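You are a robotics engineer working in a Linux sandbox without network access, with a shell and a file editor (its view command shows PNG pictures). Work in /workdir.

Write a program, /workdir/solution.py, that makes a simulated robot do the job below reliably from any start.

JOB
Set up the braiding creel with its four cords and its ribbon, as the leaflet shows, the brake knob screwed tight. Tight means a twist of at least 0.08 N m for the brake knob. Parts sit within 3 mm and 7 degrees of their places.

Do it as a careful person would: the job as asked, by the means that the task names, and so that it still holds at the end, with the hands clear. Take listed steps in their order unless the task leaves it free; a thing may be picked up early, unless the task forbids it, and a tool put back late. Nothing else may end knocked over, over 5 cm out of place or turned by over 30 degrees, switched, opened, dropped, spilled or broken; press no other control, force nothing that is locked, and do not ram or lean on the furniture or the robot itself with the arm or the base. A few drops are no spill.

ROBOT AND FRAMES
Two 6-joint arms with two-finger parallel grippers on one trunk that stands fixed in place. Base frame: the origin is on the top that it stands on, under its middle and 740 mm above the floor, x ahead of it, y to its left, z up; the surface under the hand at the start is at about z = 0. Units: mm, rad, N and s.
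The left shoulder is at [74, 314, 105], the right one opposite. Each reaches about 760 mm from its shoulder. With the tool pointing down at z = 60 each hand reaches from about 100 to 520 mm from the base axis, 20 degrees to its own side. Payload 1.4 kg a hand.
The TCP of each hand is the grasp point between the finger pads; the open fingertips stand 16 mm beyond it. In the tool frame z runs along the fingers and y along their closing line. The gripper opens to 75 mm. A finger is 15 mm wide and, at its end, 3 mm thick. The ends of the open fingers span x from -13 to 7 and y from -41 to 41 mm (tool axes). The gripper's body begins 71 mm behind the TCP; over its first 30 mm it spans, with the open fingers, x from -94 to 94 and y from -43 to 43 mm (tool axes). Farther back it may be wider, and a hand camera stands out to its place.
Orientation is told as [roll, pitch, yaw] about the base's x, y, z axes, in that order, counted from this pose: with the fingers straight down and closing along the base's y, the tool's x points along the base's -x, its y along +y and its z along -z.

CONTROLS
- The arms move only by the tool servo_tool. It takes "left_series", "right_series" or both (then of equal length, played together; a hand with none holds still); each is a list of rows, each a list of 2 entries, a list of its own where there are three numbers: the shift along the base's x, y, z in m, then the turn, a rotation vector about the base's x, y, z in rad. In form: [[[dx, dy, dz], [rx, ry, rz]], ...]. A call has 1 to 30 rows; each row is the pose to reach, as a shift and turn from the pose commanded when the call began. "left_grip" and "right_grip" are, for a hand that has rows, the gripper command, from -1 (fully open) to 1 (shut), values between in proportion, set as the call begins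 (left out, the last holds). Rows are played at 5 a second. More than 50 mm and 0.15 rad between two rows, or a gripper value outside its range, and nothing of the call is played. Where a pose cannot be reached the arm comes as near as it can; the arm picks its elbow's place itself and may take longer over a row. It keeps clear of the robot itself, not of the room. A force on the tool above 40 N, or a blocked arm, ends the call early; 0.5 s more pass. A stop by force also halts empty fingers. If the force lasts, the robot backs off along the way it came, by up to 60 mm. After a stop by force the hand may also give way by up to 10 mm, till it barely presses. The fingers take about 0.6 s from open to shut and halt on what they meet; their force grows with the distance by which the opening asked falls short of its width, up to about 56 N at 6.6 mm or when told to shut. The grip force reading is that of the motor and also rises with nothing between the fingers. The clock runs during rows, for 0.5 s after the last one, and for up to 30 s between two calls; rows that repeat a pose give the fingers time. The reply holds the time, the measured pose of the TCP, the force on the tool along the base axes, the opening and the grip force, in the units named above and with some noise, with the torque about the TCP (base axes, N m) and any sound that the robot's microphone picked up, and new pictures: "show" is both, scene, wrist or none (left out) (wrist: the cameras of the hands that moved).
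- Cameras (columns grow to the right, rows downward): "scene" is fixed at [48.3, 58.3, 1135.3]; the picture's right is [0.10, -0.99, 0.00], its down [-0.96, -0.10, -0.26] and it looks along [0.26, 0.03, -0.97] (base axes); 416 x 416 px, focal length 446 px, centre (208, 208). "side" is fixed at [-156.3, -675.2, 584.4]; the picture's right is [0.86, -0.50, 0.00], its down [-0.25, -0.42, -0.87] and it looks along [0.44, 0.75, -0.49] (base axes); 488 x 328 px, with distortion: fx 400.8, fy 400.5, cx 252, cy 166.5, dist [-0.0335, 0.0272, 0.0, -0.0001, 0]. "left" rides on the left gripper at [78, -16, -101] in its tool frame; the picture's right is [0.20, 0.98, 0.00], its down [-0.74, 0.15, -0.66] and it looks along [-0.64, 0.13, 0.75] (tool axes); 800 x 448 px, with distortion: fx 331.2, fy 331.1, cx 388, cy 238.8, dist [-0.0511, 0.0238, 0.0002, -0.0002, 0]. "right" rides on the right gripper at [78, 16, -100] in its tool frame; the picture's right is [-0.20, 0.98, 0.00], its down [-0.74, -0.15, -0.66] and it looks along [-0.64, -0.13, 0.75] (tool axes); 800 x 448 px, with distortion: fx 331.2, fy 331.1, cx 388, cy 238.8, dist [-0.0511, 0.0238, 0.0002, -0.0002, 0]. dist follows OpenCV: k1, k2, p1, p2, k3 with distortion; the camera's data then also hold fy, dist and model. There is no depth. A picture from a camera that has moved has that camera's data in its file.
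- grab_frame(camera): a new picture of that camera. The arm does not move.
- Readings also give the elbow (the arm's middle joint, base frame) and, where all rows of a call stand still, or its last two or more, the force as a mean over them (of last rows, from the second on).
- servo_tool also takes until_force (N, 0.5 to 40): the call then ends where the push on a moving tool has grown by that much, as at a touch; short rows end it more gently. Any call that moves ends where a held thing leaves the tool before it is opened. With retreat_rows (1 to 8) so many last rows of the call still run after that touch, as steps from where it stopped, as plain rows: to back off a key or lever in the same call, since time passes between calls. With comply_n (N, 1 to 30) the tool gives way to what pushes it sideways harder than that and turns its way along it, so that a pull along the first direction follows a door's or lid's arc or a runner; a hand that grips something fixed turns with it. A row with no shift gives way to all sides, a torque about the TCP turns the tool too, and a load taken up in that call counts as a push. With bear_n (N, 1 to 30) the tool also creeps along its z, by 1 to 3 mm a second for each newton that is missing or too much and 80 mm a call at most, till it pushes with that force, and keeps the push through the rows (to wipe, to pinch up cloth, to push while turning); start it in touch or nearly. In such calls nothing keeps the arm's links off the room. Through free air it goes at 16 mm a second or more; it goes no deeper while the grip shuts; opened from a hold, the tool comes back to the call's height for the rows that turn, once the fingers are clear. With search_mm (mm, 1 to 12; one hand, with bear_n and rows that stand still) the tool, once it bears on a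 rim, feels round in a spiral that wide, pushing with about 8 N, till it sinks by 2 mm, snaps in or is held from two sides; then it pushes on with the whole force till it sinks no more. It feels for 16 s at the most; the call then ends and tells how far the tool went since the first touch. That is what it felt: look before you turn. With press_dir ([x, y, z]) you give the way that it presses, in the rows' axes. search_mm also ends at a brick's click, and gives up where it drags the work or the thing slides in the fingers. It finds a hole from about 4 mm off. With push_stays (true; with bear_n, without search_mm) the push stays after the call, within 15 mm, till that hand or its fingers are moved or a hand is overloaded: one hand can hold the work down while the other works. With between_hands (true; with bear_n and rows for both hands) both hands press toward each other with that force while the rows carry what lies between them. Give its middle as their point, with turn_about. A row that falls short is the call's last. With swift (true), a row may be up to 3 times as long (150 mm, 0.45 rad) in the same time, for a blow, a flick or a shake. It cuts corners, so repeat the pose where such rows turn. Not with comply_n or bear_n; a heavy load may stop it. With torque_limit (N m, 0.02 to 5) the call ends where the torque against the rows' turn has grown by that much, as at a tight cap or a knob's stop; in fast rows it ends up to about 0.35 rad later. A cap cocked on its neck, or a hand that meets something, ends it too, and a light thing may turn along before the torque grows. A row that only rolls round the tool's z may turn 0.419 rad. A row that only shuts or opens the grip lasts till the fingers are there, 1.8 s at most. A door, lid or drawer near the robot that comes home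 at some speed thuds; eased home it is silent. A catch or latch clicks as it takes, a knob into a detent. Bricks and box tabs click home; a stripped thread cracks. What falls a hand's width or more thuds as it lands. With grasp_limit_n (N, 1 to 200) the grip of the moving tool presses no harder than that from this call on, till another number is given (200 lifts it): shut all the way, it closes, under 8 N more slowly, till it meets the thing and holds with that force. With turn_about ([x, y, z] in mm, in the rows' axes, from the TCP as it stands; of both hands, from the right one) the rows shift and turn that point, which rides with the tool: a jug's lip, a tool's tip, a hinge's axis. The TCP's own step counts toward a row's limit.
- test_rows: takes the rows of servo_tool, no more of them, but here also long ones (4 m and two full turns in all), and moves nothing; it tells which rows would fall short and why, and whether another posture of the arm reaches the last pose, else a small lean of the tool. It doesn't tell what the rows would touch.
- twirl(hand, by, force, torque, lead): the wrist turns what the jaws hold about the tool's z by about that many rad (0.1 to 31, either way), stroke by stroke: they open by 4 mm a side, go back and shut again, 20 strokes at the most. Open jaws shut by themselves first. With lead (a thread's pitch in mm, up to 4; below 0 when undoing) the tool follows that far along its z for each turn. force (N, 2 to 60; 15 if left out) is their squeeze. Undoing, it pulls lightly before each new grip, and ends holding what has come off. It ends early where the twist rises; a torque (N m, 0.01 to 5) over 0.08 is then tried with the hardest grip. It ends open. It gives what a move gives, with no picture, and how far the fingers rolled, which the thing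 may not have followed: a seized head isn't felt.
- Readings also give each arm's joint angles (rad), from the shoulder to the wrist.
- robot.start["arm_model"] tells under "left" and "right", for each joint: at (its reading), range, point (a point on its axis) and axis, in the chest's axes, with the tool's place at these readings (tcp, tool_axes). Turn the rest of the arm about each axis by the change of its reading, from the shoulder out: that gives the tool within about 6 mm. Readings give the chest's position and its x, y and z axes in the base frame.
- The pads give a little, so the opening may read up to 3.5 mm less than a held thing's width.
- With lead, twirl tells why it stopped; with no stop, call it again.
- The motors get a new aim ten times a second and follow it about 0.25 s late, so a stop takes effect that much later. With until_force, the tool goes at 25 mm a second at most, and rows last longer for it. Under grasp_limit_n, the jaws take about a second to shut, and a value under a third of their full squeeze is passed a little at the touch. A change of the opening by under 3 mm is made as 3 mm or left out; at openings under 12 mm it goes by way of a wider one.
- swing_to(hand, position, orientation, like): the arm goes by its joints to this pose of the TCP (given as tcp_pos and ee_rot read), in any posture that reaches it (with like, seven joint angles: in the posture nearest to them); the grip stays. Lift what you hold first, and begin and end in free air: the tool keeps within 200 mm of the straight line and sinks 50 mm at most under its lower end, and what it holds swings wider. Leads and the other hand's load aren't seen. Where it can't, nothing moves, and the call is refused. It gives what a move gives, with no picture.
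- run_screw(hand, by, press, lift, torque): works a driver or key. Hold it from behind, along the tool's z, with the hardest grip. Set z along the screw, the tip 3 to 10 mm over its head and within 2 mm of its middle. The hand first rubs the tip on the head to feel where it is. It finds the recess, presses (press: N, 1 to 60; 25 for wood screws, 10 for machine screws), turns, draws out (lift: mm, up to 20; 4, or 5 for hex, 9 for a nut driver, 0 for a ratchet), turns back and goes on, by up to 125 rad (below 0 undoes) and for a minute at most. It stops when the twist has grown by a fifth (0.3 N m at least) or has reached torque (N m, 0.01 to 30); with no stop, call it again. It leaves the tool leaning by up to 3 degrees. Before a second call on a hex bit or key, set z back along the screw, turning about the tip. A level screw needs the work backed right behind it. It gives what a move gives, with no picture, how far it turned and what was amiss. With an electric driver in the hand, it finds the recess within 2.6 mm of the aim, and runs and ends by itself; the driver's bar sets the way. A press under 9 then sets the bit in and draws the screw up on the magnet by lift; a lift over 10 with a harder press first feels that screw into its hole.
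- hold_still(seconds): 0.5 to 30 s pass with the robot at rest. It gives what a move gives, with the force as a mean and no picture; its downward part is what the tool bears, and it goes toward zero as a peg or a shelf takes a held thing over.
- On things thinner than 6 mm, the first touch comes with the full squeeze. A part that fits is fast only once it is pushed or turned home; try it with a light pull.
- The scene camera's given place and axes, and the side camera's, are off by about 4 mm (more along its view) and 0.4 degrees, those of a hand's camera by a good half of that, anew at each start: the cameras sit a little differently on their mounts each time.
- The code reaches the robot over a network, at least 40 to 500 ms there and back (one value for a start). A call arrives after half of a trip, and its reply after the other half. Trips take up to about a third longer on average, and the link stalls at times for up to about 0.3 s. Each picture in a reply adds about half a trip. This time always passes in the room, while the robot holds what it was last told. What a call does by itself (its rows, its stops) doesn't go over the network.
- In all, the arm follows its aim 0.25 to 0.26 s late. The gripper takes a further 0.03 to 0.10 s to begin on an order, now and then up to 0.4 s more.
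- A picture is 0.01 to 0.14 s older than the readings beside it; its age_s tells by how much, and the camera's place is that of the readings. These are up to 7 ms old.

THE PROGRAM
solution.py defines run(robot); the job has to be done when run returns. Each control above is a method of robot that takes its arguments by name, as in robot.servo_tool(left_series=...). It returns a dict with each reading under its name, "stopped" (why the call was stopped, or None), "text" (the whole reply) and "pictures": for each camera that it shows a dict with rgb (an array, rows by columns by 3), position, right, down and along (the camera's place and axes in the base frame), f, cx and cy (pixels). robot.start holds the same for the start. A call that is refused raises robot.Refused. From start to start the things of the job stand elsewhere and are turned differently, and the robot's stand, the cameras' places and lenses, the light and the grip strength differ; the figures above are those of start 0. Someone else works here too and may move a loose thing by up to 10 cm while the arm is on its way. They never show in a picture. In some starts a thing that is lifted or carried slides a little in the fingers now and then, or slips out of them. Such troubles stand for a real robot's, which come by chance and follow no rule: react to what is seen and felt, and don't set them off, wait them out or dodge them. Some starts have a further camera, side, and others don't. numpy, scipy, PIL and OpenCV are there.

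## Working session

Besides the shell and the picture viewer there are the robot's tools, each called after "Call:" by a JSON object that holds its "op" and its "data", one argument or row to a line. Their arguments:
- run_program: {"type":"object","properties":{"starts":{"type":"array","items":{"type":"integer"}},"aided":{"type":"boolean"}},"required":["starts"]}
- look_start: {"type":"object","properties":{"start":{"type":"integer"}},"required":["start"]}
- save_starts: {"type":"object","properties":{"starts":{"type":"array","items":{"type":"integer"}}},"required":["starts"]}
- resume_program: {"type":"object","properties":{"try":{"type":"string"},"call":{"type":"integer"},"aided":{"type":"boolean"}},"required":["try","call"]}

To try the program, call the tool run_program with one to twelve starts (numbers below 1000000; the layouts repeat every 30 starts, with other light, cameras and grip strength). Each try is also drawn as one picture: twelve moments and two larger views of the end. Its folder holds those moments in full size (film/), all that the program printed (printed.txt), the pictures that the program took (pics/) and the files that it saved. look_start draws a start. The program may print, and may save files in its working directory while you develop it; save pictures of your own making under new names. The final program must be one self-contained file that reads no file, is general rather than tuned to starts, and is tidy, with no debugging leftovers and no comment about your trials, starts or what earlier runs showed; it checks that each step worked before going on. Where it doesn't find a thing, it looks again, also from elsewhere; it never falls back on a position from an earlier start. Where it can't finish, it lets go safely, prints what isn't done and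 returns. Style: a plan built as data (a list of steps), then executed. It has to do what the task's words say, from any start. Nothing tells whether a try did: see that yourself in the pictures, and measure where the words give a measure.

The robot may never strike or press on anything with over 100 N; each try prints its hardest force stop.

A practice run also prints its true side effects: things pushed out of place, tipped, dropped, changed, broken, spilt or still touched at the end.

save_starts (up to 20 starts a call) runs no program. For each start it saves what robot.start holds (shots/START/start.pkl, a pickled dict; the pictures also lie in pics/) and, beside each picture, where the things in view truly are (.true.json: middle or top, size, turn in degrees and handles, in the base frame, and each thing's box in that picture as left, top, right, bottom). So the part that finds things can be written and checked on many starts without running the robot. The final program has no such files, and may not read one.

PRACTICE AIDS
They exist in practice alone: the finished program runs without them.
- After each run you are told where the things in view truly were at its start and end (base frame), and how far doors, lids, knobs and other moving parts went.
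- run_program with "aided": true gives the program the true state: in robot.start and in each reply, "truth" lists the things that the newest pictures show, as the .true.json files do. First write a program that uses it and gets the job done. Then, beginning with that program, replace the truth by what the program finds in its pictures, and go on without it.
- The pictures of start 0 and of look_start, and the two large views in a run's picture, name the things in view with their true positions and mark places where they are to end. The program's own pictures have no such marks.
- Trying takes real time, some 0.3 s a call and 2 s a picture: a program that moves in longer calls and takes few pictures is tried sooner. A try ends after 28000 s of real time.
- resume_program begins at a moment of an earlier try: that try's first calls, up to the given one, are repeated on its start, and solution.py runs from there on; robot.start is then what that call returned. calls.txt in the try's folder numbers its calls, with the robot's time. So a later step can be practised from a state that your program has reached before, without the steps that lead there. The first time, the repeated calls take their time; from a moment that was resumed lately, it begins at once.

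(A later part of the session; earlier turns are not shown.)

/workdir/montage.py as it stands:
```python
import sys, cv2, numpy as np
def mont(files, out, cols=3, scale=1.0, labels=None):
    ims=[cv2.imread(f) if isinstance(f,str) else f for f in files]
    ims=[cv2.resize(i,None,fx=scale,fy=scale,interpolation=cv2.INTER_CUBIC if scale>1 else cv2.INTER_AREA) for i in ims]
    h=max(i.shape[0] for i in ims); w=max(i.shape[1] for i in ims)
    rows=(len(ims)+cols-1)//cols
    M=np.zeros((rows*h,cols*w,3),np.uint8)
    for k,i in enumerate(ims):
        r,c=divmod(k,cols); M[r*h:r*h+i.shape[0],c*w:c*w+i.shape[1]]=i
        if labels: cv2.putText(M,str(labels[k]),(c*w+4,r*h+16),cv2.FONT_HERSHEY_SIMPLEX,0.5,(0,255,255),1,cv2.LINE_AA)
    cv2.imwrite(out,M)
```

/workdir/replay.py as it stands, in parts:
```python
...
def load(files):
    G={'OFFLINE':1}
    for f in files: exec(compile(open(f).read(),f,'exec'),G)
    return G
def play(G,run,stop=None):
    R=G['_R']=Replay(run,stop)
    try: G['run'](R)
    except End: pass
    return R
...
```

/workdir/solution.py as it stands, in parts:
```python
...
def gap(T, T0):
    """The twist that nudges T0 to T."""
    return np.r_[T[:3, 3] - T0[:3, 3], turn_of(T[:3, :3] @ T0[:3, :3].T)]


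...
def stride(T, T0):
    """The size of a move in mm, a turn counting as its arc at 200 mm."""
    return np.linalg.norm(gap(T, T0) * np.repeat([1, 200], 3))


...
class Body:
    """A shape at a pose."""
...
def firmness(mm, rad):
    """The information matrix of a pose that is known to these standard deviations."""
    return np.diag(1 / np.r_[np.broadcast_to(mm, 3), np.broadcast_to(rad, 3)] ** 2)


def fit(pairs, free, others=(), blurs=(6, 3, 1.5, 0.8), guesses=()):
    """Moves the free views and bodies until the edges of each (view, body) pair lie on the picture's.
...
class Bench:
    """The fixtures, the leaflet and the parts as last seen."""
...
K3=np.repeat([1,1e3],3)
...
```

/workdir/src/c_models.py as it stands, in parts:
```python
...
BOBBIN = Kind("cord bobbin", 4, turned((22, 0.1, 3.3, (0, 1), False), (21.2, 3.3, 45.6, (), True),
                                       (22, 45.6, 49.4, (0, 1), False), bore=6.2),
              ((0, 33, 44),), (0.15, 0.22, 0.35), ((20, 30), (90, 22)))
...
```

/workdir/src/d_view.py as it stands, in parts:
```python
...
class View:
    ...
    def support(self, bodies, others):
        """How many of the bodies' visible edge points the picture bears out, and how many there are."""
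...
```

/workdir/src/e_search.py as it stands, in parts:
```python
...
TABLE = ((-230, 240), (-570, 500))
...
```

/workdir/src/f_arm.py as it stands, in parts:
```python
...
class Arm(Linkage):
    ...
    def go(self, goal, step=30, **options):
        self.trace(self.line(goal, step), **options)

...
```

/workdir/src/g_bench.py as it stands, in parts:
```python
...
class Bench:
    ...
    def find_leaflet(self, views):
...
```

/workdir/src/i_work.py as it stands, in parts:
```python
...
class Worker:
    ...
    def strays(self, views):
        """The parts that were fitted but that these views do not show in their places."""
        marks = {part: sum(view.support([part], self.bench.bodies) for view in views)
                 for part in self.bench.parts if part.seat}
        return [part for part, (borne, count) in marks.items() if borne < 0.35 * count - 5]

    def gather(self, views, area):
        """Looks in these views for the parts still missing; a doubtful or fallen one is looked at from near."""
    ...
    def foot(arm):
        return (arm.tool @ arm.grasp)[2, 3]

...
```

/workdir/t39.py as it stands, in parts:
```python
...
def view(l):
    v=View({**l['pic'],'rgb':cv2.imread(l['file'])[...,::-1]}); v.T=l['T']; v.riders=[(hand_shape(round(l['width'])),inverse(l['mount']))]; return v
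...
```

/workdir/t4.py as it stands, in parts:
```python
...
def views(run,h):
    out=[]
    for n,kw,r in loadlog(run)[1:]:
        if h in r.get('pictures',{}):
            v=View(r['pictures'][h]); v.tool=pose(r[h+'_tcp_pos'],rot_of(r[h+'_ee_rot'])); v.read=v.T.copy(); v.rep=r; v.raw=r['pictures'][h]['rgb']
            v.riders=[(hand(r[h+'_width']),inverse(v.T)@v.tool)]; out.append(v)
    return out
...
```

```bash
cd /workdir && cat src/i_work.py
```

```text
# ---------------------------------------------------------------- handling parts

PARKED = (1.2, -0.4, 1.8, 0)
OUTLOOKS = {
    "left": [(0, -0.8, 2.05, 0), (0.4, -0.8, 2.05, -1), (0, -0.4, 1.8, 0.5), (-0.5, -0.1, 1.55, 0),
             (0.2, -0.1, 1.55, -0.7), (0.15, 0.2, 1.3, 0)],
    "right": [(-0.4, -0.4, 1.8, 0), (-0.5, -0.8, 2.05, 0.6), (-0.8, -0.8, 2.05, 0), (-0.8, -0.1, 1.55, 0),
              (-0.4, 0.2, 1.3, 0), (0, -0.3, 1.7, 0)]}
SQUEEZE, TWIST_SQUEEZE = 28, 22
THREAD_START, PITCH, STROKE, TIGHT = 110, 1.25, 1.7, 0.14
FEELERS = [(0, 0), (0, 0), (2.4, 0), (-2.4, 0), (0, 2), (0, -2), (0, 0), (3, 2), (-3, -2), (3, -2), (-3, 2),
           (5, 0), (-5, 0)]       # offsets between the fingers and along their closing line
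DIP = [(-4, 0.12, 10), (-4, 0.12, 0), (3.5, 0.12, 0), (3, 0, -9)]      # the comb's shift, tilt and height at its slot
NOOKS = np.array([(x, y, 20.0) for y in (40, 270, -190, -420) for x in (125, -110)])


class Worker:
    def __init__(self, robot, seats):
        self.robot, self.bench = robot, Bench(robot.start["pictures"]["scene"], seats)
        self.arms = [Arm(robot, side, self.bench.stand) for side in ("left", "right")]
        self.carry, self.first_grasp, self.last_view, self.tried = None, None, None, set()

    # ---- getting about

    def swing(self, arm, q, width=None):
        for other in self.arms:
            if other is not arm and other.tool[2, 3] < 400 and abs(other.q[0] + PARKED[0]) > 0.1:
                self.park(other)
        arm.follow(plan_way(self.bench, arm, q, round(max(width or 0, arm.width))) or [q], width=width)

    def park(self, arm):
        q = arm.posture(*PARKED)
        if np.abs(q - arm.q).max() > 0.1:
            arm.follow(plan_way(self.bench, arm, q, round(arm.width)))

    def travel(self, arm, T, width=None):
        q = arm.solve(T, margin=0.02)
        if q is None:
            raise Trouble(f"the {arm.side} arm cannot reach there")
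        self.swing(arm, q, width)

    def close_in(self, arm, goal, tolerance):
        """Corrects the tool's place until it is that near to the goal."""
        for _ in range(3):
            if np.linalg.norm(gap(arm.tool, goal)[:3] * (1, 1, 0.6)) > tolerance:
                arm.go(goal)

    def rise(self, arm, height):
        if path := arm.reachable(arm.line(pose(height * way_up(arm.tool)) @ arm.tool, 8)):
            arm.follow(path, free=False)

    def settle(self):
        """After a stop the rows of both arms count from wherever these came to rest."""
        for arm in self.arms if any(arm.stopped for arm in self.arms) else []:
            with suppress(self.robot.Refused):
                arm.settle_aim()

    def wake(self):
        """Lifts both hands clear of the parts before anything is known about these."""
        for arm in self.arms:
            with suppress(Trouble):
                arm.follow([arm.q - 0.15 * np.eye(6)[1]], free=False)
        self.free_hands()

    # ---- finding the parts

    def peer(self, target, count):
        """Close views of a place."""
        views = []
        for arm, q in plan_vantages(self.bench, self.arms, self.last_view, target, count):
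            self.swing(arm, q)
            views.append(self.bench.look(arm))
        return views

    def outlook(self):
        """Views of the whole table."""
        views = []
        for arm in self.arms:
            for posture in OUTLOOKS[arm.side]:
                self.swing(arm, arm.posture(*posture), 75)
                views.append(self.bench.look(arm))
            self.park(arm)
        self.last_view = copy(views[-1])
        views.append(self.bench.overview(self.robot.grab_frame(camera="scene")["pictures"]["scene"]))
        return [view for view in views if view.placed]

    def strays(self, views):
        """The parts that were fitted but that these views do not show in their places."""
        marks = {part: sum(view.support([part], self.bench.bodies) for view in views)
                 for part in self.bench.parts if part.seat}
        return [part for part, (borne, count) in marks.items() if borne < 0.35 * count - 5]

    def gather(self, views, area):
        """Looks in these views for the parts still missing; a doubtful or fallen one is looked at from near."""
        bench, search = self.bench, Search(views, self.bench.bodies)
        for first_pass, kind in product((True, False), KINDS):
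            likely = [seat.T for seat in bench.empty(bench.seats) if seat.kind is kind and seat in self.tried]
            likely += [COMB_STORE] * (kind is COMB)
            doubts = 0
            for lead in search.leads(kind, bench.missing(kind) + 7, area, likely) if bench.missing(kind) else []:
                credit = search.credit(lead)
                plain = credit > 0.56 and lead.flat and lead.axis[2] > 0.99
                if not bench.missing(kind) or credit < 0.28 or doubts > 3 or (first_pass and not plain):
                    continue
                if not plain:
                    near = Search(self.peer(lead.middle, 3), bench.bodies)
                    around = lead.middle[:2, None] + (-50, 50)
                    leads = near.leads(kind, 5, around, [lead.T] * lead.flat) if near.views else []
                    if not leads or near.credit(leads[0]) < 0.45:
                        doubts += 1
                        continue
                    lead = leads[0]
                bench.parts.append(lead)
                search.explain(lead)

    def survey(self):
        """Finds all parts that are not in their places, if need be by going over the table bit by bit."""
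        bench, views = self.bench, self.outlook()
        bench.parts = [part for part in bench.parts if part.seat]
        bench.follow_base(views)
        strays = self.strays(views)
        bench.parts = [part for part in bench.parts if part not in strays]
        bench.find_leaflet(views[1::2])
        self.gather(views, TABLE)
        for nook in NOOKS:
            if any(map(bench.missing, KINDS)):
                self.gather(self.peer(nook, 3) + views[-1:], nook[:2, None] + (-125, 125))

    def inspect(self):
        """A last look at the whole creel."""
        if self.strays(self.peer(np.array([0, 0, 70.0]), 3)):
            raise Trouble("a part has left its place")

    # ---- taking and putting down

    def take(self, carry):
        """Shuts the fingers on the part."""
        arm, part, bench = carry.arm, carry.part, self.bench
        part.T, self.carry = carry.source, carry
        firm = firmness((5, 5, 1), (0.003, 0.003, 0.05)) if part.flat else firmness(2.5, 0.06)
        ways = [(0, firm + firmness(1.2, 1), CLOSE[3:]), (0.08, firm, CLOSE[3:]), (0.1, firm, CLOSE),
                (0.16, firm, (14, 9, *CLOSE))]

        def grasping(height=0.0):
            tool = part.T @ inverse(carry.grasp)
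            return pose(height * way_up(tool)) @ tool

        def sight():
            view, guess = bench.look(arm), part.T
            if view.support([part], bench.bodies)[1] < 18:      # it is hidden from here: the grip will tell
                return
            share = bench.relocate(part, view, guess, ways)
            if share < 0.4 or apart(part.kind, part.T, guess) > (9 if view.placed else 16):
                raise Trouble(f"the {part.kind.name} is not where it was")

        self.travel(arm, grasping(HOVER), approach(bench, part, grasping(), carry.width, HOVER)[0])
        sight()
        self.close_in(arm, grasping(HOVER), 2.5)
        arm.go(grasping(4), step=8)
        sight()
        arm.go(grasping())
        self.close_in(arm, grasping(), 1.2)
        arm.grip(0, grasp_limit_n=SQUEEZE)
        if all(abs(arm.width - width + 1) > 4 for _, _, width in part.kind.pinches):
            raise Trouble(f"the fingers did not close on the {part.kind.name}")
        arm.held, carry.width = part, arm.width + 1
        arm.grasp = self.first_grasp = inverse(arm.tool) @ part.T
        self.regard(arm)
        self.first_grasp = arm.grasp

    def check_hold(self, arm):
        if abs(arm.width - self.carry.width + 1) > 4:
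            raise Trouble(f"the {self.carry.part.kind.name} has left the fingers")

    def regard(self, arm):
        """Looks at how the part lies in the fingers, in which it may slide."""
        view, part = self.bench.look(arm), arm.held
        self.check_hold(arm)
        guess, tool, stood = part.T, view.T @ inverse(arm.mount), self.carry.source[2, 2] > 0.999
        firm = firmness((0.6, 0.6, 3), 0.004) if stood else firmness(2, 0.04)
        ways = [(0, firm, CLOSE[3:]), (0.03, firm, CLOSE), (0.12, firmness(4, 0.12), CLOSE)]
        best = (0.3, guess)
        for slid in (0, 10, 20):
            if best[0] < 0.5:
                expected = raised(tool @ self.first_grasp, -slid)
                part.T = expected if slid else guess
                share = self.bench.relocate(part, view, expected, ways) - 0.1 * (slid > 0)
                best = max(best, (share, part.T), key=lambda option: option[0])
        part.T = best[1]
        if stood:       # its distance from the camera is vague, but it can only have slid downward
            level, ray = way_level(tool), unit(part.middle - view.p)
            off = level @ (apply(tool, PINCH) - apply(part.T @ inverse(self.first_grasp), PINCH))
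            part.T = pose(ray * np.clip(off * (ray @ level) / ((ray @ level) ** 2 + 0.06), -4, 4)) @ part.T
        arm.grasp = inverse(tool) @ part.T

    @staticmethod
    def holding(arm, T, foot):
        """The tool pose that holds the part over T with its foot at that height."""
        return raised(T, foot - T[2, 3]) @ inverse(arm.grasp)

    @staticmethod
    def foot(arm):
        return (arm.tool @ arm.grasp)[2, 3]

    def let_go(self, arm):
        part = arm.held
        arm.grip(self.carry.opening)
        arm.held = None
        self.rise(arm, HOVER)
        return part, self.bench.look(arm)

    def set_down(self, arm, T):
        self.rise(arm, 24)
        self.travel(arm, self.holding(arm, T, T[2, 3] + 20))
        self.regard(arm)
        arm.go(self.holding(arm, T, T[2, 3] - 2), step=4, free=False)
        arm.held.T, arm.held.flat = T, True
        part, view = self.let_go(arm)
        part.T = resting_poses(part)[0]
        if self.bench.locate(part, view, RESTING) < 0.42:
            raise Trouble(f"the {part.kind.name} did not stay where it was put")

    # ---- fitting parts into their places

    def dip(self, arm, T, seat):
        """Dips one end of the comb into its slot, draws it against the slot's end and lowers the other."""
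        end = -1 if arm.grasp[2, 0] > 0 else 1
        for shift, tilt, height in DIP:
            tilted = T @ pose(end * shift * X, turn(end * tilt * Y))
            arm.go(self.holding(arm, tilted, seat.entry + height), step=3, free=False)

    def enter(self, arm, T, seat, depth):
        """Lowers the part that far into its seat; where it lands on the rim, it is lifted and tried a little aside."""
        self.tried.add(seat)
        self.rise(arm, 24)
        self.travel(arm, self.holding(arm, T, seat.entry + 14))
        self.regard(arm)
        arm.go(self.holding(arm, T, seat.entry + 9), step=4)
        for feeler in FEELERS:
            aimed = pose(feeler[0] * way_level(arm.tool) + feeler[1] * cross(Z, way_level(arm.tool))) @ T
            arm.go(self.holding(arm, aimed, seat.entry + 6), step=4)
            self.regard(arm)
            if seat.kind is COMB:
                self.dip(arm, aimed, seat)
            else:
                for height in (4, 2):
                    arm.go(self.holding(arm, aimed, seat.entry + height), step=4)
                arm.go(self.holding(arm, aimed, seat.entry - depth - 3), step=3, free=False)
            held = arm.tool @ arm.grasp
            if held[2, 3] < seat.entry - depth:
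                # A seat draws the hand toward its middle, but a bobbin tips in the fingers and pushes it off.
                off = (held - aimed)[:2, 3] * (1.3 if seat.kind is BOBBIN else 0)
                arm.grasp = inverse(arm.tool) @ pose((*T[:2, 3] + off, held[2, 3]), held[:3, :3])
                return
            self.rise(arm, 10)
        raise Trouble(f"the {seat.kind.name} does not go in")

    def confirm(self, part, view, seat):
        """Checks by the picture that the part has come to rest in its seat."""
        for views in (lambda: [view], lambda: self.peer(seat.T[:3, 3], 2)):
            part.T, seen = self.carry.goal, views()
            fit([(v, part) for v in seen], {part: firmness((1, 1, 3), 0.01)}, self.bench.bodies, CLOSE)
            if max(v.share(part, self.bench.bodies) for v in seen) > 0.42 and seat.holds(part):
                part.T, part.seat = self.carry.goal, seat
                return
        raise Trouble(f"the {part.kind.name} does not sit in its place")

    def lower(self, arm, T, seat):
        """Lowers a part that has entered its seat; where it cocks, the hand first goes back over the middle."""
        for _ in range(8):
            before = self.foot(arm)
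            if np.hypot(*(arm.tool @ arm.grasp - T)[:2, 3]) > 2:
                arm.go(self.holding(arm, T, before + 1), free=False)
            foot = max(before - 12, seat.home - 1.5)
            arm.go(self.holding(arm, T, foot), step=4, free=False)
            if self.foot(arm) > foot + 7 and self.foot(arm) < seat.entry - 22:
                return arm.go(arm.tool, free=False)     # it binds in the fingers, and slides home once let go
            if foot < seat.home:
                return
        raise Trouble(f"the {seat.kind.name} binds")

    def press_home(self, arm, T, seat):
        """Pushes a spindle down until it sinks no more: let go any higher, it would rebound out of its hole."""
        for depth in (5, 8):
            before = self.foot(arm)
            arm.go(self.holding(arm, T, seat.home - depth), step=3, free=False)
            if self.foot(arm) > before - 0.7:
                break
        if self.foot(arm) > seat.home + 2.8:
            raise Trouble(f"the {seat.kind.name} binds in its hole")

    def insert(self, arm, T, seat):
        self.enter(arm, T, seat, 6)
        self.lower(arm, T, seat)
        if seat.kind is SPINDLE:
            self.press_home(arm, T, seat)
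        arm.held.T = T
        self.confirm(*self.let_go(arm), seat)

    def sweep(self, arm, T, end, pitch=0.0, **options):
        """Turns the tool toward that angle about the knob, which stands at T; returns where it then stands."""
        start = gap(arm.tool, T @ inverse(arm.grasp))[5]
        angles = np.linspace(start, end, int(abs(end - start) / 0.125) + 2)[1:]
        poses = [T @ pose(pitch * (a - start) / (2 * np.pi) * Z, turn(a * Z)) @ inverse(arm.grasp) for a in angles]
        arm.trace(poses, least=0.3, free=False, **options)
        return raised(T, pitch * (gap(arm.tool, T @ inverse(arm.grasp))[5] - start) / (2 * np.pi))

    def screw(self, arm, T, seat):
        """Turns the knob down its stud until it stops; it is tight when a fresh grip meets that stop at once."""
        knob, started = arm.held, seat.holds(arm.held)
        if not started:
            self.enter(arm, T, seat, seat.entry - THREAD_START - 1.6)
        knob.T, arm.held = knob.T if started else raised(T, THREAD_START - seat.home), None
        try:
            for stroke in range(18):
                knob.T = self.sweep(arm, knob.T, -STROKE, PITCH * (knob.p[2] > seat.home), torque_limit=TIGHT)
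                arm.grip(self.carry.opening)
                if stroke % 3 == 0:
                    self.bench.look(arm)
                self.sweep(arm, knob.T, STROKE)
                arm.grip(0, grasp_limit_n=TWIST_SQUEEZE)
                self.check_hold(arm)
            raise Trouble("the knob does not get tight")
        except Stop as stop:
            if "torque" not in str(stop):
                raise
        arm.grip(self.carry.opening)
        self.rise(arm, HOVER)
        self.settle()
        self.confirm(knob, self.bench.look(arm), seat)
        if stroke or not started:
            knob.seat = None

    def fill(self, seats):
        """Fills all these seats, by way of other places where one grasp will not do."""
        for _ in range(4 * len(seats) + 1):
            for seat, part in product(seats, self.bench.loose()):
                if seat.holds(part) and part.kind is not KNOB:
                    part.seat = seat
            if not self.bench.empty(seats):
                return
            if not self.bench.loose(seats[0].kind):
                raise Trouble(f"no {seats[0].kind.name} is to be seen")
            carry = plan_next(self.bench, self.arms, self.bench.empty(seats))
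            self.bench.setbacks.update(carry.traits)
            self.take(carry)
            if not carry.seat:
                self.set_down(carry.arm, carry.goal)
            elif carry.part.kind is KNOB:
                self.screw(carry.arm, carry.goal, carry.seat)
            else:
                self.insert(carry.arm, carry.goal, carry.seat)
            self.bench.setbacks.subtract(carry.traits)
        raise Trouble("the parts do not get to their places")

    # ---- after trouble

    def put_back(self, arm):
        if arm.held:
            arm.grip(0)
            self.check_hold(arm)
            self.set_down(arm, self.carry.source)

    def back_off(self, arm):
        arm.held = None
        if self.carry and arm is self.carry.arm and arm.tool[2, 3] < CRUISE:
            arm.grip(max(self.carry.opening, arm.width))
            self.rise(arm, 50)

    def free_hands(self):
        """Puts back what is still held, opens the fingers and goes clear."""
        for step, arm in product((self.put_back, self.back_off, self.park), self.arms):
            self.settle()
            with suppress(Trouble, self.robot.Refused):
                step(arm)


# ---------------------------------------------------------------- the job

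ATTEMPTS = 12
PLAN = [
    ("the ribbon bobbin on the post", [Seat(RIBBON, POST, 113, 73)]),
    ("the brake disc on the post", [Seat(DISC, POST, 113, 91)]),
    ("the brake knob screwed tight", [Seat(KNOB, POST, 113, 102.3)]),
    ("the four spindles in their holes", [Seat(SPINDLE, at, PLATE_TOP, 17) for at in HOLES]),
    ("the four cord bobbins on the spindles", [Seat(BOBBIN, at, 101, 43) for at in HOLES]),
    ("the comb in its slot", [Seat(COMB, SLOT, RAIL_TOP, 33)]),
]


def run(robot):
    worker = Worker(robot, [seat for _, seats in PLAN for seat in seats])
    worker.wake()
    for _ in range(ATTEMPTS):
        try:
            worker.survey()
            if worker.bench.loose() or any(map(worker.bench.missing, KINDS)):
                for _, seats in PLAN:
                    worker.fill(seats)
                worker.inspect()
            break
        except (Trouble, robot.Refused) as trouble:
            print(f"Looking again: {trouble}")
        finally:
            worker.free_hands()
    left = [name for name, seats in PLAN if worker.bench.empty(seats)]
    print("Not done: " + "; ".join(left) if left else "The creel is set up.")
```

```bash
cd /workdir && cat t62.py && cat replay.py && cat devtail.py && cat xc.py && cat xs4.py && cat last.sh seg.sh
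```

```text
# replays a run with the present solution.py up to a call; prints the log
import sys
from replay import *
G=load(['solution.py']); play(G,sys.argv[1],int(sys.argv[2]))
import glob,pickle,cv2,numpy as np,os,sys
from montage import mont
class Refused(Exception): pass
class End(BaseException): pass
def rundir(run): return sorted(glob.glob(f'/workdir/runs/{run}*'))[-1]
class Replay:
    Refused=Refused
    def __init__(s,run,stop=None):
        s.dir=rundir(run); s.L=pickle.load(open(s.dir+'/log.pkl','rb')); s.i=0; s.stop=stop; s.files={}
        for cam in ('left','right','scene','side'):
            F=sorted(glob.glob(f'{s.dir}/pics/*_{cam}.png'),key=lambda f:int(os.path.basename(f).split('_')[0]))
            I=[i for i,l in enumerate(s.L) if isinstance(l[2],dict) and cam in l[2].get('pictures',{})]
            if len(F)!=len(I): print('pictures',cam,len(F),len(I))
            s.files.update({(i,cam):f for i,f in zip(I,F)})
        s.start=s.get(0)
    def get(s,i):
        r=s.L[i][2]
        if isinstance(r,str): raise Refused(r)
        r=dict(r); r['pictures']={k:{**p,'rgb':cv2.imread(s.files[i,k])[...,::-1].copy()} for k,p in r.get('pictures',{}).items()}
        return r
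    def __getattr__(s,name):
        def call(**kw):
            s.i+=1
            if s.i>=len(s.L) or (s.stop and s.i>s.stop): raise End()
            if s.L[s.i][0]!=name or s.L[s.i][1].get('show')!=kw.get('show'): print('DIVERGED at',s.i,s.L[s.i][0],name); raise End()
            return s.get(s.i)
        return call
def load(files):
    G={'OFFLINE':1}
    for f in files: exec(compile(open(f).read(),f,'exec'),G)
    return G
def play(G,run,stop=None):
    R=G['_R']=Replay(run,stop)
    try: G['run'](R)
    except End: pass
    return R
def draw(view,bodies,others=(),k=1,box=None,gamma=.7,label=None):
    im=np.clip(getattr(view,'raw',view.rgb),0,255); im=(255*(im/255)**gamma).astype(np.uint8)[...,::-1]
    x0,y0,x1,y1=[int(v) for v in box] if box is not None else (0,0,*view.size)
    x0=max(x0,0);y0=max(y0,0)
    im=cv2.resize(np.ascontiguousarray(im[y0:y1,x0:x1]),None,fx=k,fy=k,interpolation=cv2.INTER_CUBIC)
    for i,b in enumerate(bodies):
        _,uv,_=view.outline(b,others)
        for u in (uv-[x0,y0]+.5)*k-.5: cv2.circle(im,tuple((u*16).round().astype(int)),12 if k>1.5 else 6,[(0,255,0),(255,0,255),(0,255,255),(255,255,0)][i%4],-1,cv2.LINE_AA,4)
    if label is not None: cv2.putText(im,str(label),(4,16),0,.5,(0,255,255),1,cv2.LINE_AA)
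    return im
def keepraw(G):
    V=G['View']; i0=V.__init__
    def init(s,p): i0(s,p); s.raw=p['rgb']; s.n=G['_R'].i if '_R' in G else 0
    V.__init__=init


import pickle, traceback, time as _time
np.set_printoptions(precision=3, suppress=True, linewidth=200)
_LOG = open('dev.txt', 'w') if 'OFFLINE' not in globals() else None
def P(*a):
    if _LOG is None: print(*a)
    else: print(*a, file=_LOG, flush=True)
def _slim(r):
    if not isinstance(r, dict): return r
    r = dict(r)
    if 'pictures' in r: r['pictures'] = {k: {a: b for a, b in p.items() if a != 'rgb'} for k, p in r['pictures'].items()}
    return r
class Proxy:
    def __init__(s, robot):
        s.r = robot; s.start = robot.start; s.Refused = robot.Refused; s.log = [('start', {}, _slim(robot.start))]; s.truth = robot.start.get('truth')
    def __getattr__(s, name):
        def call(**kw):
            try: rep = getattr(s.r, name)(**kw)
            except s.Refused as e:
                s.log.append((name, kw, str(e))); P('REFUSED', name, e); raise
            s.log.append((name, kw, _slim(rep)))
            if rep.get('truth'): s.truth = rep['truth']
            extra = [l for l in rep.get('text', '').split('\n') if not l.startswith(('left_', 'right_', 'chest', 'time', 'left joints', 'right joints'))]
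            if name != 'grab_frame' and (extra or rep.get('stopped')): P('  #%d %s:' % (len(s.log) - 1, name), ' | '.join(extra)[:400], rep.get('stopped'))
            return rep
        return call
_run = globals().get('run')
def run(robot):
    px = Proxy(robot); t = _time.process_time()
    try: (globals().get('main') or _run)(px)
    except Exception:
        P(traceback.format_exc()); print(traceback.format_exc()[-600:])
    finally:
        P('cpu %.0f s, %d calls' % (_time.process_time() - t, len(px.log) - 1))
        if _LOG is not None: pickle.dump(px.log, open('log.pkl', 'wb'))

HT={'spindle':84,'comb':54,'cord bobbin':50,'ribbon bobbin':18,'brake disc':11,'brake knob':21}
TK={'creel spindle':SPINDLE,'guide comb':COMB,'cord bobbin':BOBBIN,'ribbon bobbin':RIBBON,'brake disc':DISC,'brake knob':KNOB}
K3=np.repeat([1,1e3],3)
def truth_parts(robot,T=None):
    t=[t for t in robot.start['truth'] if t['name']=='creel base'][0]; S=inverse(pose([*t['centre'][:2],0],turn(np.radians(t['yaw'])*Z))); out=[]
    for t in T or robot.start['truth']:
        if t['name'] in TK:
            k=TK[t['name']]; p=Part(k,S@pose(t['centre'],turn(np.radians(t['yaw'])*Z))@pose(-HT[k.name]/2*Z)); p.t=t; out.append(p)
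    return out
def showc(c):
    f=lambda T:np.degrees(c.arm.solve(T@inverse(c.grasp),margin=-1)[5]).round()
    return '%s %s t%d p%d r%d/%d c%.1f %s>%s%s'%(c.part.kind.name,c.arm.side[0].upper(),np.degrees(np.arctan2(-c.grasp[0,2],-c.grasp[2,2])).round(),c.width,f(c.source),f(c.goal),c.cost,c.source[:3,3].round().astype(int),c.goal[:3,3].round().astype(int),' seat' if c.seat else '')
def instrument(robot):
    global plan_next
    n=lambda:'#%d'%(len(robot.log)-1)
    def tr(part):
        if not robot.truth: return ''
        c=[p for p in truth_parts(robot,robot.truth) if p.kind is part.kind]
        if not c: return ''
        p=min(c,key=lambda p:np.linalg.norm(p.middle-part.middle)); return 'err %s tilt %s/%.0f'%((apply(part.T,HT[part.kind.name]/2*Z)-apply(p.T,HT[p.kind.name]/2*Z)).round(1),p.t['tilt'],np.degrees(np.arccos(np.clip(part.axis[2],-1,1))))
    p0=Arm.picture
    def picture(s):
        v=p0(s); v.T0=v.T; v.n=len(robot.log)-1; return v
    Arm.picture=picture
    l0=Bench.look
    def look(s,arm):
        v=l0(s,arm); P(' look',arm.side[0],n(),'' if v.placed else 'UNPLACED',(gap(v.T,v.T0)*K3).round(1),'%.0f/%d'%tuple(v.support(s.fixtures,s.bodies)),('held %.0f/%d '%tuple(v.support([arm.held],s.bodies))+str(arm.held.p.round(1))+tr(arm.held)) if arm.held else ''); return v
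    Bench.look=look
    c0=Bench.locate
    def locate(s,part,*a,**k):
        T=part.T; r=c0(s,part,*a,**k); P('  locate',part.kind.name,'%.2f'%r,(gap(part.T,T)*K3).round(1),part.p.round(1),tr(part)); return r
    Bench.locate=locate
    def state(arm,t):
        r=arm.reply; h=arm.side; P('    ',n(),t,'F',r[h+'_contact_force'],'M',r[h+'_moment'],'w',r[h+'_width'],r[h+'_finger_force'],'' if not arm.held else (arm.tool@arm.grasp)[:3,3].round(1))
    g0=Arm.trace
    def trace(s,Ts,*a,**k):
        try: g0(s,Ts,*a,**k)
        finally: state(s,'%s %s'%('slide' if k.get('press') else 'miss',(gap(s.tool,Ts[-1])*K3).round(1)))
    Arm.trace=trace
    e0=Worker.enter
    def enter(s,arm,T,seat,depth):
        a=len(robot.log)
        try: e0(s,arm,T,seat,depth)
        finally: P('=== entered',n(),seat.kind.name,'calls',len(robot.log)-a,'inject',getattr(s.carry,'inj',np.zeros(3)).round(1))
    Worker.enter=enter
    rg0=Worker.regard
    rng=np.random.default_rng(int(robot.start['left_tcp_pos'][0]*10))
    def regard(s,arm):
        rg0(s,arm); arm.held.T=arm.tool@arm.grasp; P('  regard',arm.held.p.round(1),tr(arm.held))
        if INJECT and s.carry.seat and np.hypot(*(arm.held.p[:2]-s.carry.seat.T[:2,3]))<12 and s.carry.part.kind is not KNOB:
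            if not hasattr(s.carry,'inj'): s.carry.inj=rng.choice([-1,1])*rng.uniform(*INJ)*way_level(arm.tool)+rng.uniform(-1.2,1.2)*arm.tool[:3,1]
            arm.grasp=inverse(arm.tool)@pose(s.carry.inj)@arm.tool@arm.grasp
    Worker.regard=regard
    r0=Arm.grip
    def grip(s,*a,**k): r0(s,*a,**k); state(s,'grip')
    Arm.grip=grip
    n0=plan_next
    def plan_next(*a):
        t=_time.process_time(); c=n0(*a); P('=====',n(),showc(c),'%.0fs'%(_time.process_time()-t)); return c
    s0=Worker.survey
    def survey(s,*a):
        t=_time.process_time(); s0(s,*a); P('===== survey',n(),'%.0fs'%(_time.process_time()-t),'leaflet',s.bench.leaflet.p.round())
        for p in s.bench.loose(): P('   found',p.kind.name,p.p.round(1),p.flat,tr(p))
    Worker.survey=survey
    st0=Worker.strays
    def strays(s,views):
        P('  seated',' '.join('%s %.0f/%d'%(p.kind.name[-6:],*sum(v.support([p],s.bench.bodies) for v in views)) for p in s.bench.parts if p.seat)); return st0(s,views)
    Worker.strays=strays
    le0=Search.leads
    def leads(s,kind,*a,**k):
        r=le0(s,kind,*a,**k); P('  leads',kind.name,len(s.views),' '.join('%.2f%s t%.0f'%(s.credit(p),p.middle.round().astype(int),np.degrees(np.arccos(np.clip(p.axis[2],-1,1)))) for p in r[:kind.count+2])); return r
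    Search.leads=leads
    t0=Trouble.__init__
    def tinit(s,*a): t0(s,*a); P('===== TROUBLE',n(),*a)
    Trouble.__init__=tinit
    return state
def main(robot):
    instrument(robot); _run(robot)
ATTEMPTS=7; INJECT=False; INJ=(1.8,3.5)

def main(robot):
    global INJECT,INJ
    instrument(robot)
    w=Worker(robot,[s for _,ss in PLAN for s in ss]); B=w.bench; k0=int(robot.start['left_tcp_pos'][0]*10); i=[3,3,2,0][k0%4]
    w.wake(); seat=PLAN[4][1][i]
    for _ in range(4):
        try: w.survey(); w.fill([PLAN[3][1][i]]); w.fill([seat]); break
        except Trouble: w.free_hands()
    part=[p for p in B.parts if p.seat is seat][0]; INJECT=True; INJ=(0.8,2.4); good=0
    part.seat=None; c0=Planner(B,w.arms,part).carry(part.T,seat.T,seat)
    for k in range(26):
        part.seat=None; c=replace(c0); arm=c.arm
        try:
            w.take(c); w.rise(arm,72); w.insert(arm,c.goal,seat); good+=1
        except Trouble as e: print('cycle',k,e); break
    print('seat',i,'good',good)
#!/bin/bash
cat $(ls -d /workdir/runs/${1}*|tail -1)/dev.txt | sed 's/np.float64//g; s/  */ /g'
#!/bin/bash
# seg.sh RUN from to : log lines between two call numbers, shortened
./last.sh $1 | python -c "
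import sys,re
a,b=int(sys.argv[1]),int(sys.argv[2]); n=0
for l in sys.stdin:
    m=re.search(r'#(\d+)',l)
    if m: n=int(m.group(1))
    if a<=n<=b:
        l=re.sub(r' M \[[^\]]*\]','',l); l=re.sub(r'w ([\d.]+) [-\d.]+',r'w\1',l); l=l.replace('locate ','loc ').replace('cord bobbin','bo').replace('ribbon bobbin','ri').replace('spindle','sp').replace('[ ','[').replace(' ]',']').replace(',','')
        l=re.sub(r'\[([-\d.]+ [-\d.]+ [-\d.]+) ([-\d.]+) ([-\d.]+) ([-\d.]+)\]',lambda m:'[%s|%d %d %d]'%(m.group(1),*[round(float(x)) for x in m.groups()[1:]]),l)
        print(l.strip()[:170])
" $2 $3
```

```bash
cd /workdir && cp -r src /tmp/src_before50 && python - <<'E'
import re
p='src/i_work.py'; s=open(p).read()
s=s.replace("""            if held[2, 3] < seat.entry - depth:
""","""            if held[2, 3] < seat.entry - depth - 1.4 * (seat.kind is BOBBIN):     # a bobbin may wedge on the tip
""")
s=s.replace("""            if self.foot(arm) > foot + 7 and self.foot(arm) < seat.entry - 22:
                return arm.go(arm.tool, free=False)     # it binds in the fingers, and slides home once let go
            if foot < seat.home:
                return
        raise""","""            blocked = self.foot(arm) > foot + 7
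            if blocked and self.foot(arm) < seat.entry - 22:
                return arm.go(arm.tool, free=False)     # it binds in the fingers, and slides home once let go
            if foot < seat.home:
                return
            if blocked:
                break
        raise""")
s=s.replace('''        """The parts that were fitted but that these views do not show in their places."""
        marks = {part: sum(view.support([part], self.bench.bodies) for view in views)
                 for part in self.bench.parts if part.seat}
''','''        """The topmost parts that were fitted but that these views do not show in their places."""
        def covered(part):
            return any(np.hypot(*(other.p - part.p)[:2]) < 8 and other.p[2] > part.p[2] for other in self.bench.parts)

        marks = {part: sum(view.support([part], self.bench.bodies) for view in views)
                 for part in self.bench.parts if part.seat and not covered(part)}
''')
s=s.replace('''        strays = self.strays(views)
        bench.parts = [part for part in bench.parts if part not in strays]
        bench.find_leaflet(views[1::2])
        self.gather(views, TABLE)
''','''        bench.find_leaflet(views[1::2])
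        self.gather(views, TABLE)
        while strays := self.strays(views):
            bench.parts = [part for part in bench.parts if part not in strays]
            self.gather(views, TABLE)
''')
open(p,'w').write(s)
E
diff -r /tmp/src_before50 src; grep "^=====" runs/049_start429/dev.txt | cut -c1-150; grep -n "seated" runs/049_start429/dev.txt
```

```text
diff -r /tmp/src_before50/i_work.py src/i_work.py
88c88,91
<         """The parts that were fitted but that these views do not show in their places."""
---
>         """The topmost parts that were fitted but that these views do not show in their places."""
>         def covered(part):
>             return any(np.hypot(*(other.p - part.p)[:2]) < 8 and other.p[2] > part.p[2] for other in self.bench.parts)
> 
90c93
<                  for part in self.bench.parts if part.seat}
---
>                  for part in self.bench.parts if part.seat and not covered(part)}
121,122d123
<         strays = self.strays(views)
<         bench.parts = [part for part in bench.parts if part not in strays]
124a126,128
>         while strays := self.strays(views):
>             bench.parts = [part for part in bench.parts if part not in strays]
>             self.gather(views, TABLE)
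250c254
<             if held[2, 3] < seat.entry - depth:
---
>             if held[2, 3] < seat.entry - depth - 1.4 * (seat.kind is BOBBIN):     # a bobbin may wedge on the tip
276c280,281
<             if self.foot(arm) > foot + 7 and self.foot(arm) < seat.entry - 22:
---
>             blocked = self.foot(arm) > foot + 7
>             if blocked and self.foot(arm) < seat.entry - 22:
279a285,286
>             if blocked:
>                 break
===== survey #39 55s leaflet [183. -52.  -0.]
===== #39 ribbon bobbin L t32 p56 r17/-2 c1.4 [ -95 -337    9]>[ 0 15 73] seat 1s
===== #62 brake disc R t8 p38 r-1/7 c3.6 [ 127 -308    9]>[  -5 -160    9] 2s
===== #79 brake disc L t8 p38 r2/-2 c0.7 [  -3 -160    9]>[ 0 15 91] seat 1s
===== #117 brake knob R t0 p32 r-3/-2 c3.6 [  55 -447    9]>[ -65 -160    9] 1s
===== #134 brake knob L t8 p32 r7/-2 c0.7 [ -64 -161    9]>[  0  15 102] seat 1s
===== TROUBLE #222 the left arm was stopped: stopped in row 20 (left hand): the torque grew by the amount asked; the commanded pose is now the measure
===== #227 brake knob L t8 p32 r-2/-2 c1.4 [  0  15 102]>[  0  15 102] seat 1s
===== TROUBLE #236 the left arm was stopped: stopped in row 3 (left hand): the torque grew by the amount asked; the commanded pose is now the measured
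===== #241 spindle L t24 p10 r0/-20 c0.4 [ 67 288   9]>[112 -12  17] seat 2s
===== #276 spindle L t16 p10 r0/5 c0.2 [ 31 104   9]>[66 40 17] seat 1s
===== #300 spindle L t16 p10 r7/-1 c0.2 [ 73 331   9]>[-66  40  17] seat 1s
===== #323 spindle L t-60 p10 r105/42 c7.7 [109 118  13]>[-125  235    9] 6s
===== #340 spindle L t0 p10 r2/-2 c0.0 [-123  232    9]>[-112  -12   17] seat 0s
===== #361 cord bobbin L t24 p44 r1/-20 c0.4 [138 285   9]>[112 -12  43] seat 2s
===== TROUBLE #404 the cord bobbin does not sit in its place
===== survey #447 56s leaflet [182. -52.   0.]
===== #447 cord bobbin L t-78 p44 r-15/53 c1.8 [103 -27  55]>[ -40 -160   31] 7s
===== #466 spindle L t24 p10 r-13/-20 c0.5 [127 -19  27]>[112 -12  17] seat 1s
===== TROUBLE #479 the left arm was stopped: stopped in row 4 (left hand): the held thing left the tool; the commanded pose is now the measured one
===== TROUBLE #482 the spindle has left the fingers
===== survey #618 111s leaflet [183. -53.  -0.]
===== #618 spindle R t-60 p10 r-27/69 c11.2 [-61  35  47]>[  -5 -115    9] 27s
===== #637 spindle L t24 p10 r-2/-24 c0.4 [  -9 -111    9]>[113 -13  17] seat 1s
===== #663 spindle L t98 p10 r-79/-81 c19.4 [172  97  15]>[ 67 -94  24] 28s
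===== #681 spindle R t-60 p10 r-23/69 c8.4 [  72 -100   24]>[  -5 -115    9] 3s
===== #703 spindle L t16 p10 r-2/2 c0.2 [  -7 -115    9]>[70 41 17] seat 1s
===== TROUBLE #730 no spindle is to be seen
===== survey #780 55s leaflet [183. -53.  -0.]
===== #780 spindle L t42 p10 r-29/-4 c5.7 [138 -25  27]>[-125 -115    9] 8s
===== #801 spindle L t8 p10 r-4/-6 c0.0 [-124 -113    9]>[-61  50  17] seat 0s
===== #823 cord bobbin L t24 p44 r-5/-25 c0.6 [-59 299   9]>[113 -13  43] seat 2s
===== #850 cord bobbin L t16 p44 r-6/1 c0.2 [-45 139   9]>[70 41 43] seat 1s
===== TROUBLE #878 the cord bobbin does not sit in its place
===== survey #1015 145s leaflet [183. -53.  -0.]
===== TROUBLE #1015 no spindle is to be seen
===== survey #1172 133s leaflet [184. -54.  -0.]
===== TROUBLE #1172 no spindle is to be seen
===== survey #1249 81s leaflet [184. -54.  -0.]
===== #1249 spindle R t-16 p10 r-4/-89 c8.5 [151   0  35]>[  -5 -205    9] 5s
===== TROUBLE #1254 the spindle is not where it was
13:  seated 
595:  seated bobbin 389/442 e knob 229/331 e disc 247/285 pindle 76/323 pindle 289/406 pindle 318/406 pindle 279/358
689:  seated bobbin 284/375 e knob 168/255 e disc 200/249 pindle 49/351 pindle 48/314 pindle 190/277
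981:  seated bobbin 398/447 e knob 216/314 e disc 264/295 pindle 291/365 pindle 211/310 pindle 282/392
1176:  seated bobbin 274/428 e knob 162/280 e disc 183/278 pindle 149/353 pindle 38/83 pindle 118/392 bobbin 225/531 pindle 222/398
1268:  seated bobbin 290/447 e knob 179/310 e disc 194/285 pindle 182/370 pindle 40/81 bobbin 225/553 pindle 251/395
1364:  seated bobbin 265/447 e knob 168/311 e disc 186/290 pindle 144/365 pindle 36/77 bobbin 235/566 pindle 232/399
```

```bash
cd /workdir && cp solution.py /tmp/sol_049.py && cat > t71.py <<'E'
# compares follow_base variants on replays
import sys,time
from replay import *
G=load(['/tmp/sol_049.py']); globals().update({k:v for k,v in G.items() if k[0]!='_' and k not in('load','play','P')})
G['P']=lambda *a: None
f0=Bench.follow_base
def fb(self,views):
    board,base=self.fixtures; Ts=[v.T for v in views]
    firm=firmness((15, 15, 0.05), (0.0005, 0.0005, 0.08))
    t=time.process_time()
    twin = Body(base.shape, base.T)
    fit([(view, twin) for view in views], {twin: firm}, [board], (14, 10, 6, 4, 2.5, 1.5, 1, 0.7))
    s=lambda:'twin %s stride %.2f base %s board %s'%((gap(twin.T,np.eye(4))*K3)[[0,1,5]].round(1),stride(twin.T,base.T),sum(view.support([twin], [board]) for view in views).round(),sum(view.support([board], [board,twin]) for view in views).round())
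    print('#',G['_R'].i,len(views),'now',(gap(base.T,np.eye(4))*K3)[[0,1,5]].round(1))
    print('  alone',s(),'%.1fs'%(time.process_time()-t)); T1=twin.T
    for name,vf,bl in (('joint',firmness(2,0.006),(6,4,2.5,1.5,1,0.7)),('jointw',firmness(3,0.01),(14,10,6,4,2.5,1.5,1,0.7))):
        for v,T in zip(views,Ts): v.T=T
        twin.T=base.T if name=='jointw' else T1; t=time.process_time()
        fit(list(product(views,(board,twin))),{twin:firm}|{v:vf for v in views},[board,twin],bl)
        print('  '+name,s(),'%.1fs'%(time.process_time()-t),'views moved',np.round([stride(v.T,T) for v,T in zip(views,Ts)],1))
    for v,T in zip(views,Ts): v.T=T
    f0(self,views)
Bench.follow_base=fb
play(G,sys.argv[1],int(sys.argv[2]))
E
(timeout 570 python t71.py 049_start429 1020 > /tmp/t71a.txt 2>&1 &) ; for r in 049_start430 049_start431 049_start432 049_start433 049_start454; do timeout 100 python t71.py $r 36 2>&1 | tail -4; done
```

```text
# 33 13 now [0. 0. 0.]
  alone twin [-0.2  0.  -0.5] stride 0.24 base [2170. 2734.] board [3146. 3880.] 0.5s
  joint twin [ 1.6  0.9 -2.4] stride 2.02 base [2139. 2742.] board [3149. 3880.] 4.5s views moved [4.9 5.2 4.7 2.9 3.6 1.1 1.  6.2 1.6 4.8 2.4 1.3 0.8]
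  jointw twin [ 1.7  1.  -2.7] stride 2.06 base [2133. 2741.] board [3150. 3876.] 7.5s views moved [5.  5.5 4.9 3.1 3.8 1.3 1.1 6.4 1.8 5.2 2.6 1.5 1.6]
# 33 13 now [0. 0. 0.]
  alone twin [-0.1  0.1 -0.3] stride 0.18 base [2239. 2740.] board [3059. 3852.] 0.5s
  joint twin [ 0.7  0.8 -0.8] stride 1.17 base [2221. 2733.] board [3035. 3842.] 1.9s views moved [4.4 5.2 1.3 3.1 1.1 0.7 1.2 1.3 0.3 2.8 1.3 0.9 0.8]
  jointw twin [ 0.8  0.9 -1.5] stride 1.29 base [2221. 2732.] board [3038. 3836.] 2.6s views moved [4.7 5.7 1.6 3.3 1.7 0.8 1.5 1.6 1.  3.5 1.6 1.1 1.7]
# 33 13 now [0. 0. 0.]
  alone twin [-0.1  0.  -0.2] stride 0.09 base [2052. 2497.] board [3239. 3693.] 0.4s
  joint twin [-0.1  0.6 -2. ] stride 0.77 base [2036. 2488.] board [3244. 3690.] 1.7s views moved [2.1 1.  3.8 1.4 0.9 0.6 0.8 0.4 0.2 0.9 0.9 0.4 1.2]
  jointw twin [ 0.1  0.9 -2.8] stride 1.07 base [1988. 2490.] board [3244. 3692.] 2.7s views moved [4.2 4.8 4.1 1.9 1.1 0.5 1.4 0.8 0.2 1.2 1.4 0.5 2.5]
# 33 13 now [0. 0. 0.]
  alone twin [-0.2  0.1 -0.4] stride 0.24 base [2198. 2694.] board [3145. 3781.] 0.5s
  joint twin [ 0.5  0.8 -0.9] stride 1.07 base [2148. 2699.] board [3153. 3781.] 2.0s views moved [4.9 5.5 3.6 2.2 0.6 0.7 1.3 1.3 0.3 4.2 1.4 1.1 0.2]
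  jointw twin [ 0.6  0.9 -1.4] stride 1.13 base [2165. 2698.] board [3153. 3780.] 2.7s views moved [5.1 5.9 3.7 2.3 0.7 0.7 1.5 1.5 0.5 4.7 1.6 1.4 0.5]
# 33 13 now [0. 0. 0.]
  alone twin [-0.1  0.  -1.2] stride 0.28 base [2121. 2687.] board [3315. 3885.] 0.5s
  joint twin [ 1.9  0.6 -1.7] stride 2.12 base [2158. 2685.] board [3285. 3869.] 4.6s views moved [4.5 4.9 4.4 3.9 3.6 1.  0.8 1.  0.5 4.1 2.1 0.9 1. ]
  jointw twin [ 2.   0.7 -1.7] stride 2.16 base [2157. 2685.] board [3279. 3870.] 3.1s views moved [4.6 5.  4.7 4.  3.8 1.2 0.8 1.2 0.6 4.3 2.2 1.  2. ]
```

```bash
sleep 400; cat /tmp/t71a.txt; cd /workdir; cat runs/049_start429/printed.txt | tail -20; ls runs/049_start429
```

```text
Looking again: the cord bobbin does not sit in its place
Looking again: the left arm was stopped: stopped in row 4 (left hand): the held thing left the tool; the commanded pose is now the measured one
Looking again: no spindle is to be seen
Looking again: the cord bobbin does not sit in its place
Looking again: no spindle is to be seen
Looking again: no spindle is to be seen
Looking again: the spindle is not where it was
Not done: the four spindles in their holes; the four cord bobbins on the spindles; the comb in its slot
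calls.txt
dev.txt
film
film.png
log.pkl
pics
printed.txt
solution.py
```

```bash
cd /workdir; cat /tmp/t71a.txt; pgrep -fa t71 || (nohup python -u t71.py 049_start429 1180 > /tmp/t71b.txt 2>&1 &); sleep 120; cat /tmp/t71a.txt /tmp/t71b.txt
```

```text
# 33 13 now [0. 0. 0.]
  alone twin [-0.1  0.  -0.7] stride 0.20 base [2191. 2666.] board [3322. 3827.] 0.5s
  joint twin [ 0.8  0.8 -0.8] stride 1.21 base [2162. 2673.] board [3290. 3820.] 1.3s views moved [4.7 4.9 3.9 2.1 1.3 0.6 1.2 1.1 1.  3.9 1.3 1.3 0.3]
  jointw twin [ 0.9  0.9 -1.1] stride 1.28 base [2169. 2674.] board [3295. 3819.] 2.2s views moved [4.8 5.  4.  2.1 1.5 0.6 1.5 1.6 1.5 4.5 1.5 1.6 0.8]
Looking again: the cord bobbin does not sit in its place
# 433 13 now [0. 0. 0.]
  alone twin [ 0.1 -0.1 -4.7] stride 0.96 base [1781. 2700.] board [3322. 3785.] 0.5s
  joint twin [ 2.3  0.5 -8.4] stride 2.90 base [1788. 2696.] board [3295. 3778.] 1.2s views moved [4.8 5.  4.  3.7 3.6 1.6 2.  2.4 1.4 3.8 2.6 1.  0.6]
  jointw twin [ 2.6  0.7 -8.7] stride 3.21 base [1776. 2698.] board [3303. 3781.] 2.0s views moved [5.1 5.2 4.2 4.6 4.6 1.8 2.2 2.9 1.4 4.3 3.1 1.3 1.5]
```

```bash
sleep 420; cat /tmp/t71b.txt
```

```text
# 33 13 now [0. 0. 0.]
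  alone twin [-0.1  0.  -0.7] stride 0.20 base [2191. 2666.] board [3322. 3827.] 0.5s
  joint twin [ 0.8  0.8 -0.8] stride 1.21 base [2162. 2673.] board [3290. 3820.] 1.3s views moved [4.7 4.9 3.9 2.1 1.3 0.6 1.2 1.1 1.  3.9 1.3 1.3 0.3]
  jointw twin [ 0.9  0.9 -1.1] stride 1.28 base [2169. 2674.] board [3295. 3819.] 2.2s views moved [4.8 5.  4.  2.1 1.5 0.6 1.5 1.6 1.5 4.5 1.5 1.6 0.8]
Looking again: the cord bobbin does not sit in its place
# 433 13 now [0. 0. 0.]
  alone twin [ 0.1 -0.1 -4.7] stride 0.96 base [1781. 2700.] board [3322. 3785.] 0.5s
  joint twin [ 2.3  0.5 -8.4] stride 2.90 base [1788. 2696.] board [3295. 3778.] 1.2s views moved [4.8 5.  4.  3.7 3.6 1.6 2.  2.4 1.4 3.8 2.6 1.  0.6]
  jointw twin [ 2.6  0.7 -8.7] stride 3.21 base [1776. 2698.] board [3303. 3781.] 2.0s views moved [5.1 5.2 4.2 4.6 4.6 1.8 2.2 2.9 1.4 4.3 3.1 1.3 1.5]
Looking again: the left arm was stopped: stopped in row 4 (left hand): the held thing left the tool; the commanded pose is now the measured one
# 512 12 now [0. 0. 0.]
  alone twin [  2.1   5.6 -62.3] stride 13.82 base [1403. 2292.] board [3039. 3460.] 0.5s
  joint twin [  3.5   7.8 -69.2] stride 16.26 base [1616. 2308.] board [3008. 3450.] 1.3s views moved [6.4 4.9 4.  2.9 0.4 2.4 3.4 2.6 5.3 4.3 3.  1.4]
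  jointw twin [  3.    7.7 -69.4] stride 16.16 base [1599. 2301.] board [3023. 3473.] 2.1s views moved [6.3 5.  3.9 1.6 0.4 3.3 4.3 3.5 6.3 4.9 3.9 2.4]
Looking again: no spindle is to be seen
# 760 13 now [  2.1   5.6 -62.3]
  alone twin [  2.    5.7 -64.4] stride 0.43 base [1807. 2692.] board [3314. 3764.] 0.4s
  joint twin [  3.5   7.5 -66.6] stride 2.55 base [1838. 2691.] board [3264. 3762.] 1.4s views moved [5.3 5.2 4.6 3.6 2.4 1.6 3.1 3.5 1.6 4.8 3.  1.6 1.4]
  jointw twin [  3.6   7.6 -67.4] stride 2.79 base [1834. 2695.] board [3282. 3767.] 2.0s views moved [5.5 5.5 4.9 3.9 2.7 2.  3.5 4.  2.  5.5 3.4 2.2 2.8]
Looking again: the cord bobbin does not sit in its place
# 906 13 now [  2.1   5.6 -62.3]
  alone twin [  1.9   5.8 -58.6] stride 0.84 base [1523. 2631.] board [2886. 3802.] 0.5s
  joint twin [  6.9  10.4 -53. ] stride 7.09 base [1769. 2643.] board [3347. 3794.] 1.5s views moved [3.8 3.6 4.6 8.6 8.5 3.  4.3 3.8 2.2 3.5 3.9 3.9 1.6]
  jointw twin [  7.6  10.9 -52. ] stride 7.90 base [1722. 2654.] board [3307. 3776.] 2.3s views moved [7.2 7.2 7.9 8.8 9.3 2.9 5.4 4.8 2.8 6.1 4.5 4.1 3.7]
```

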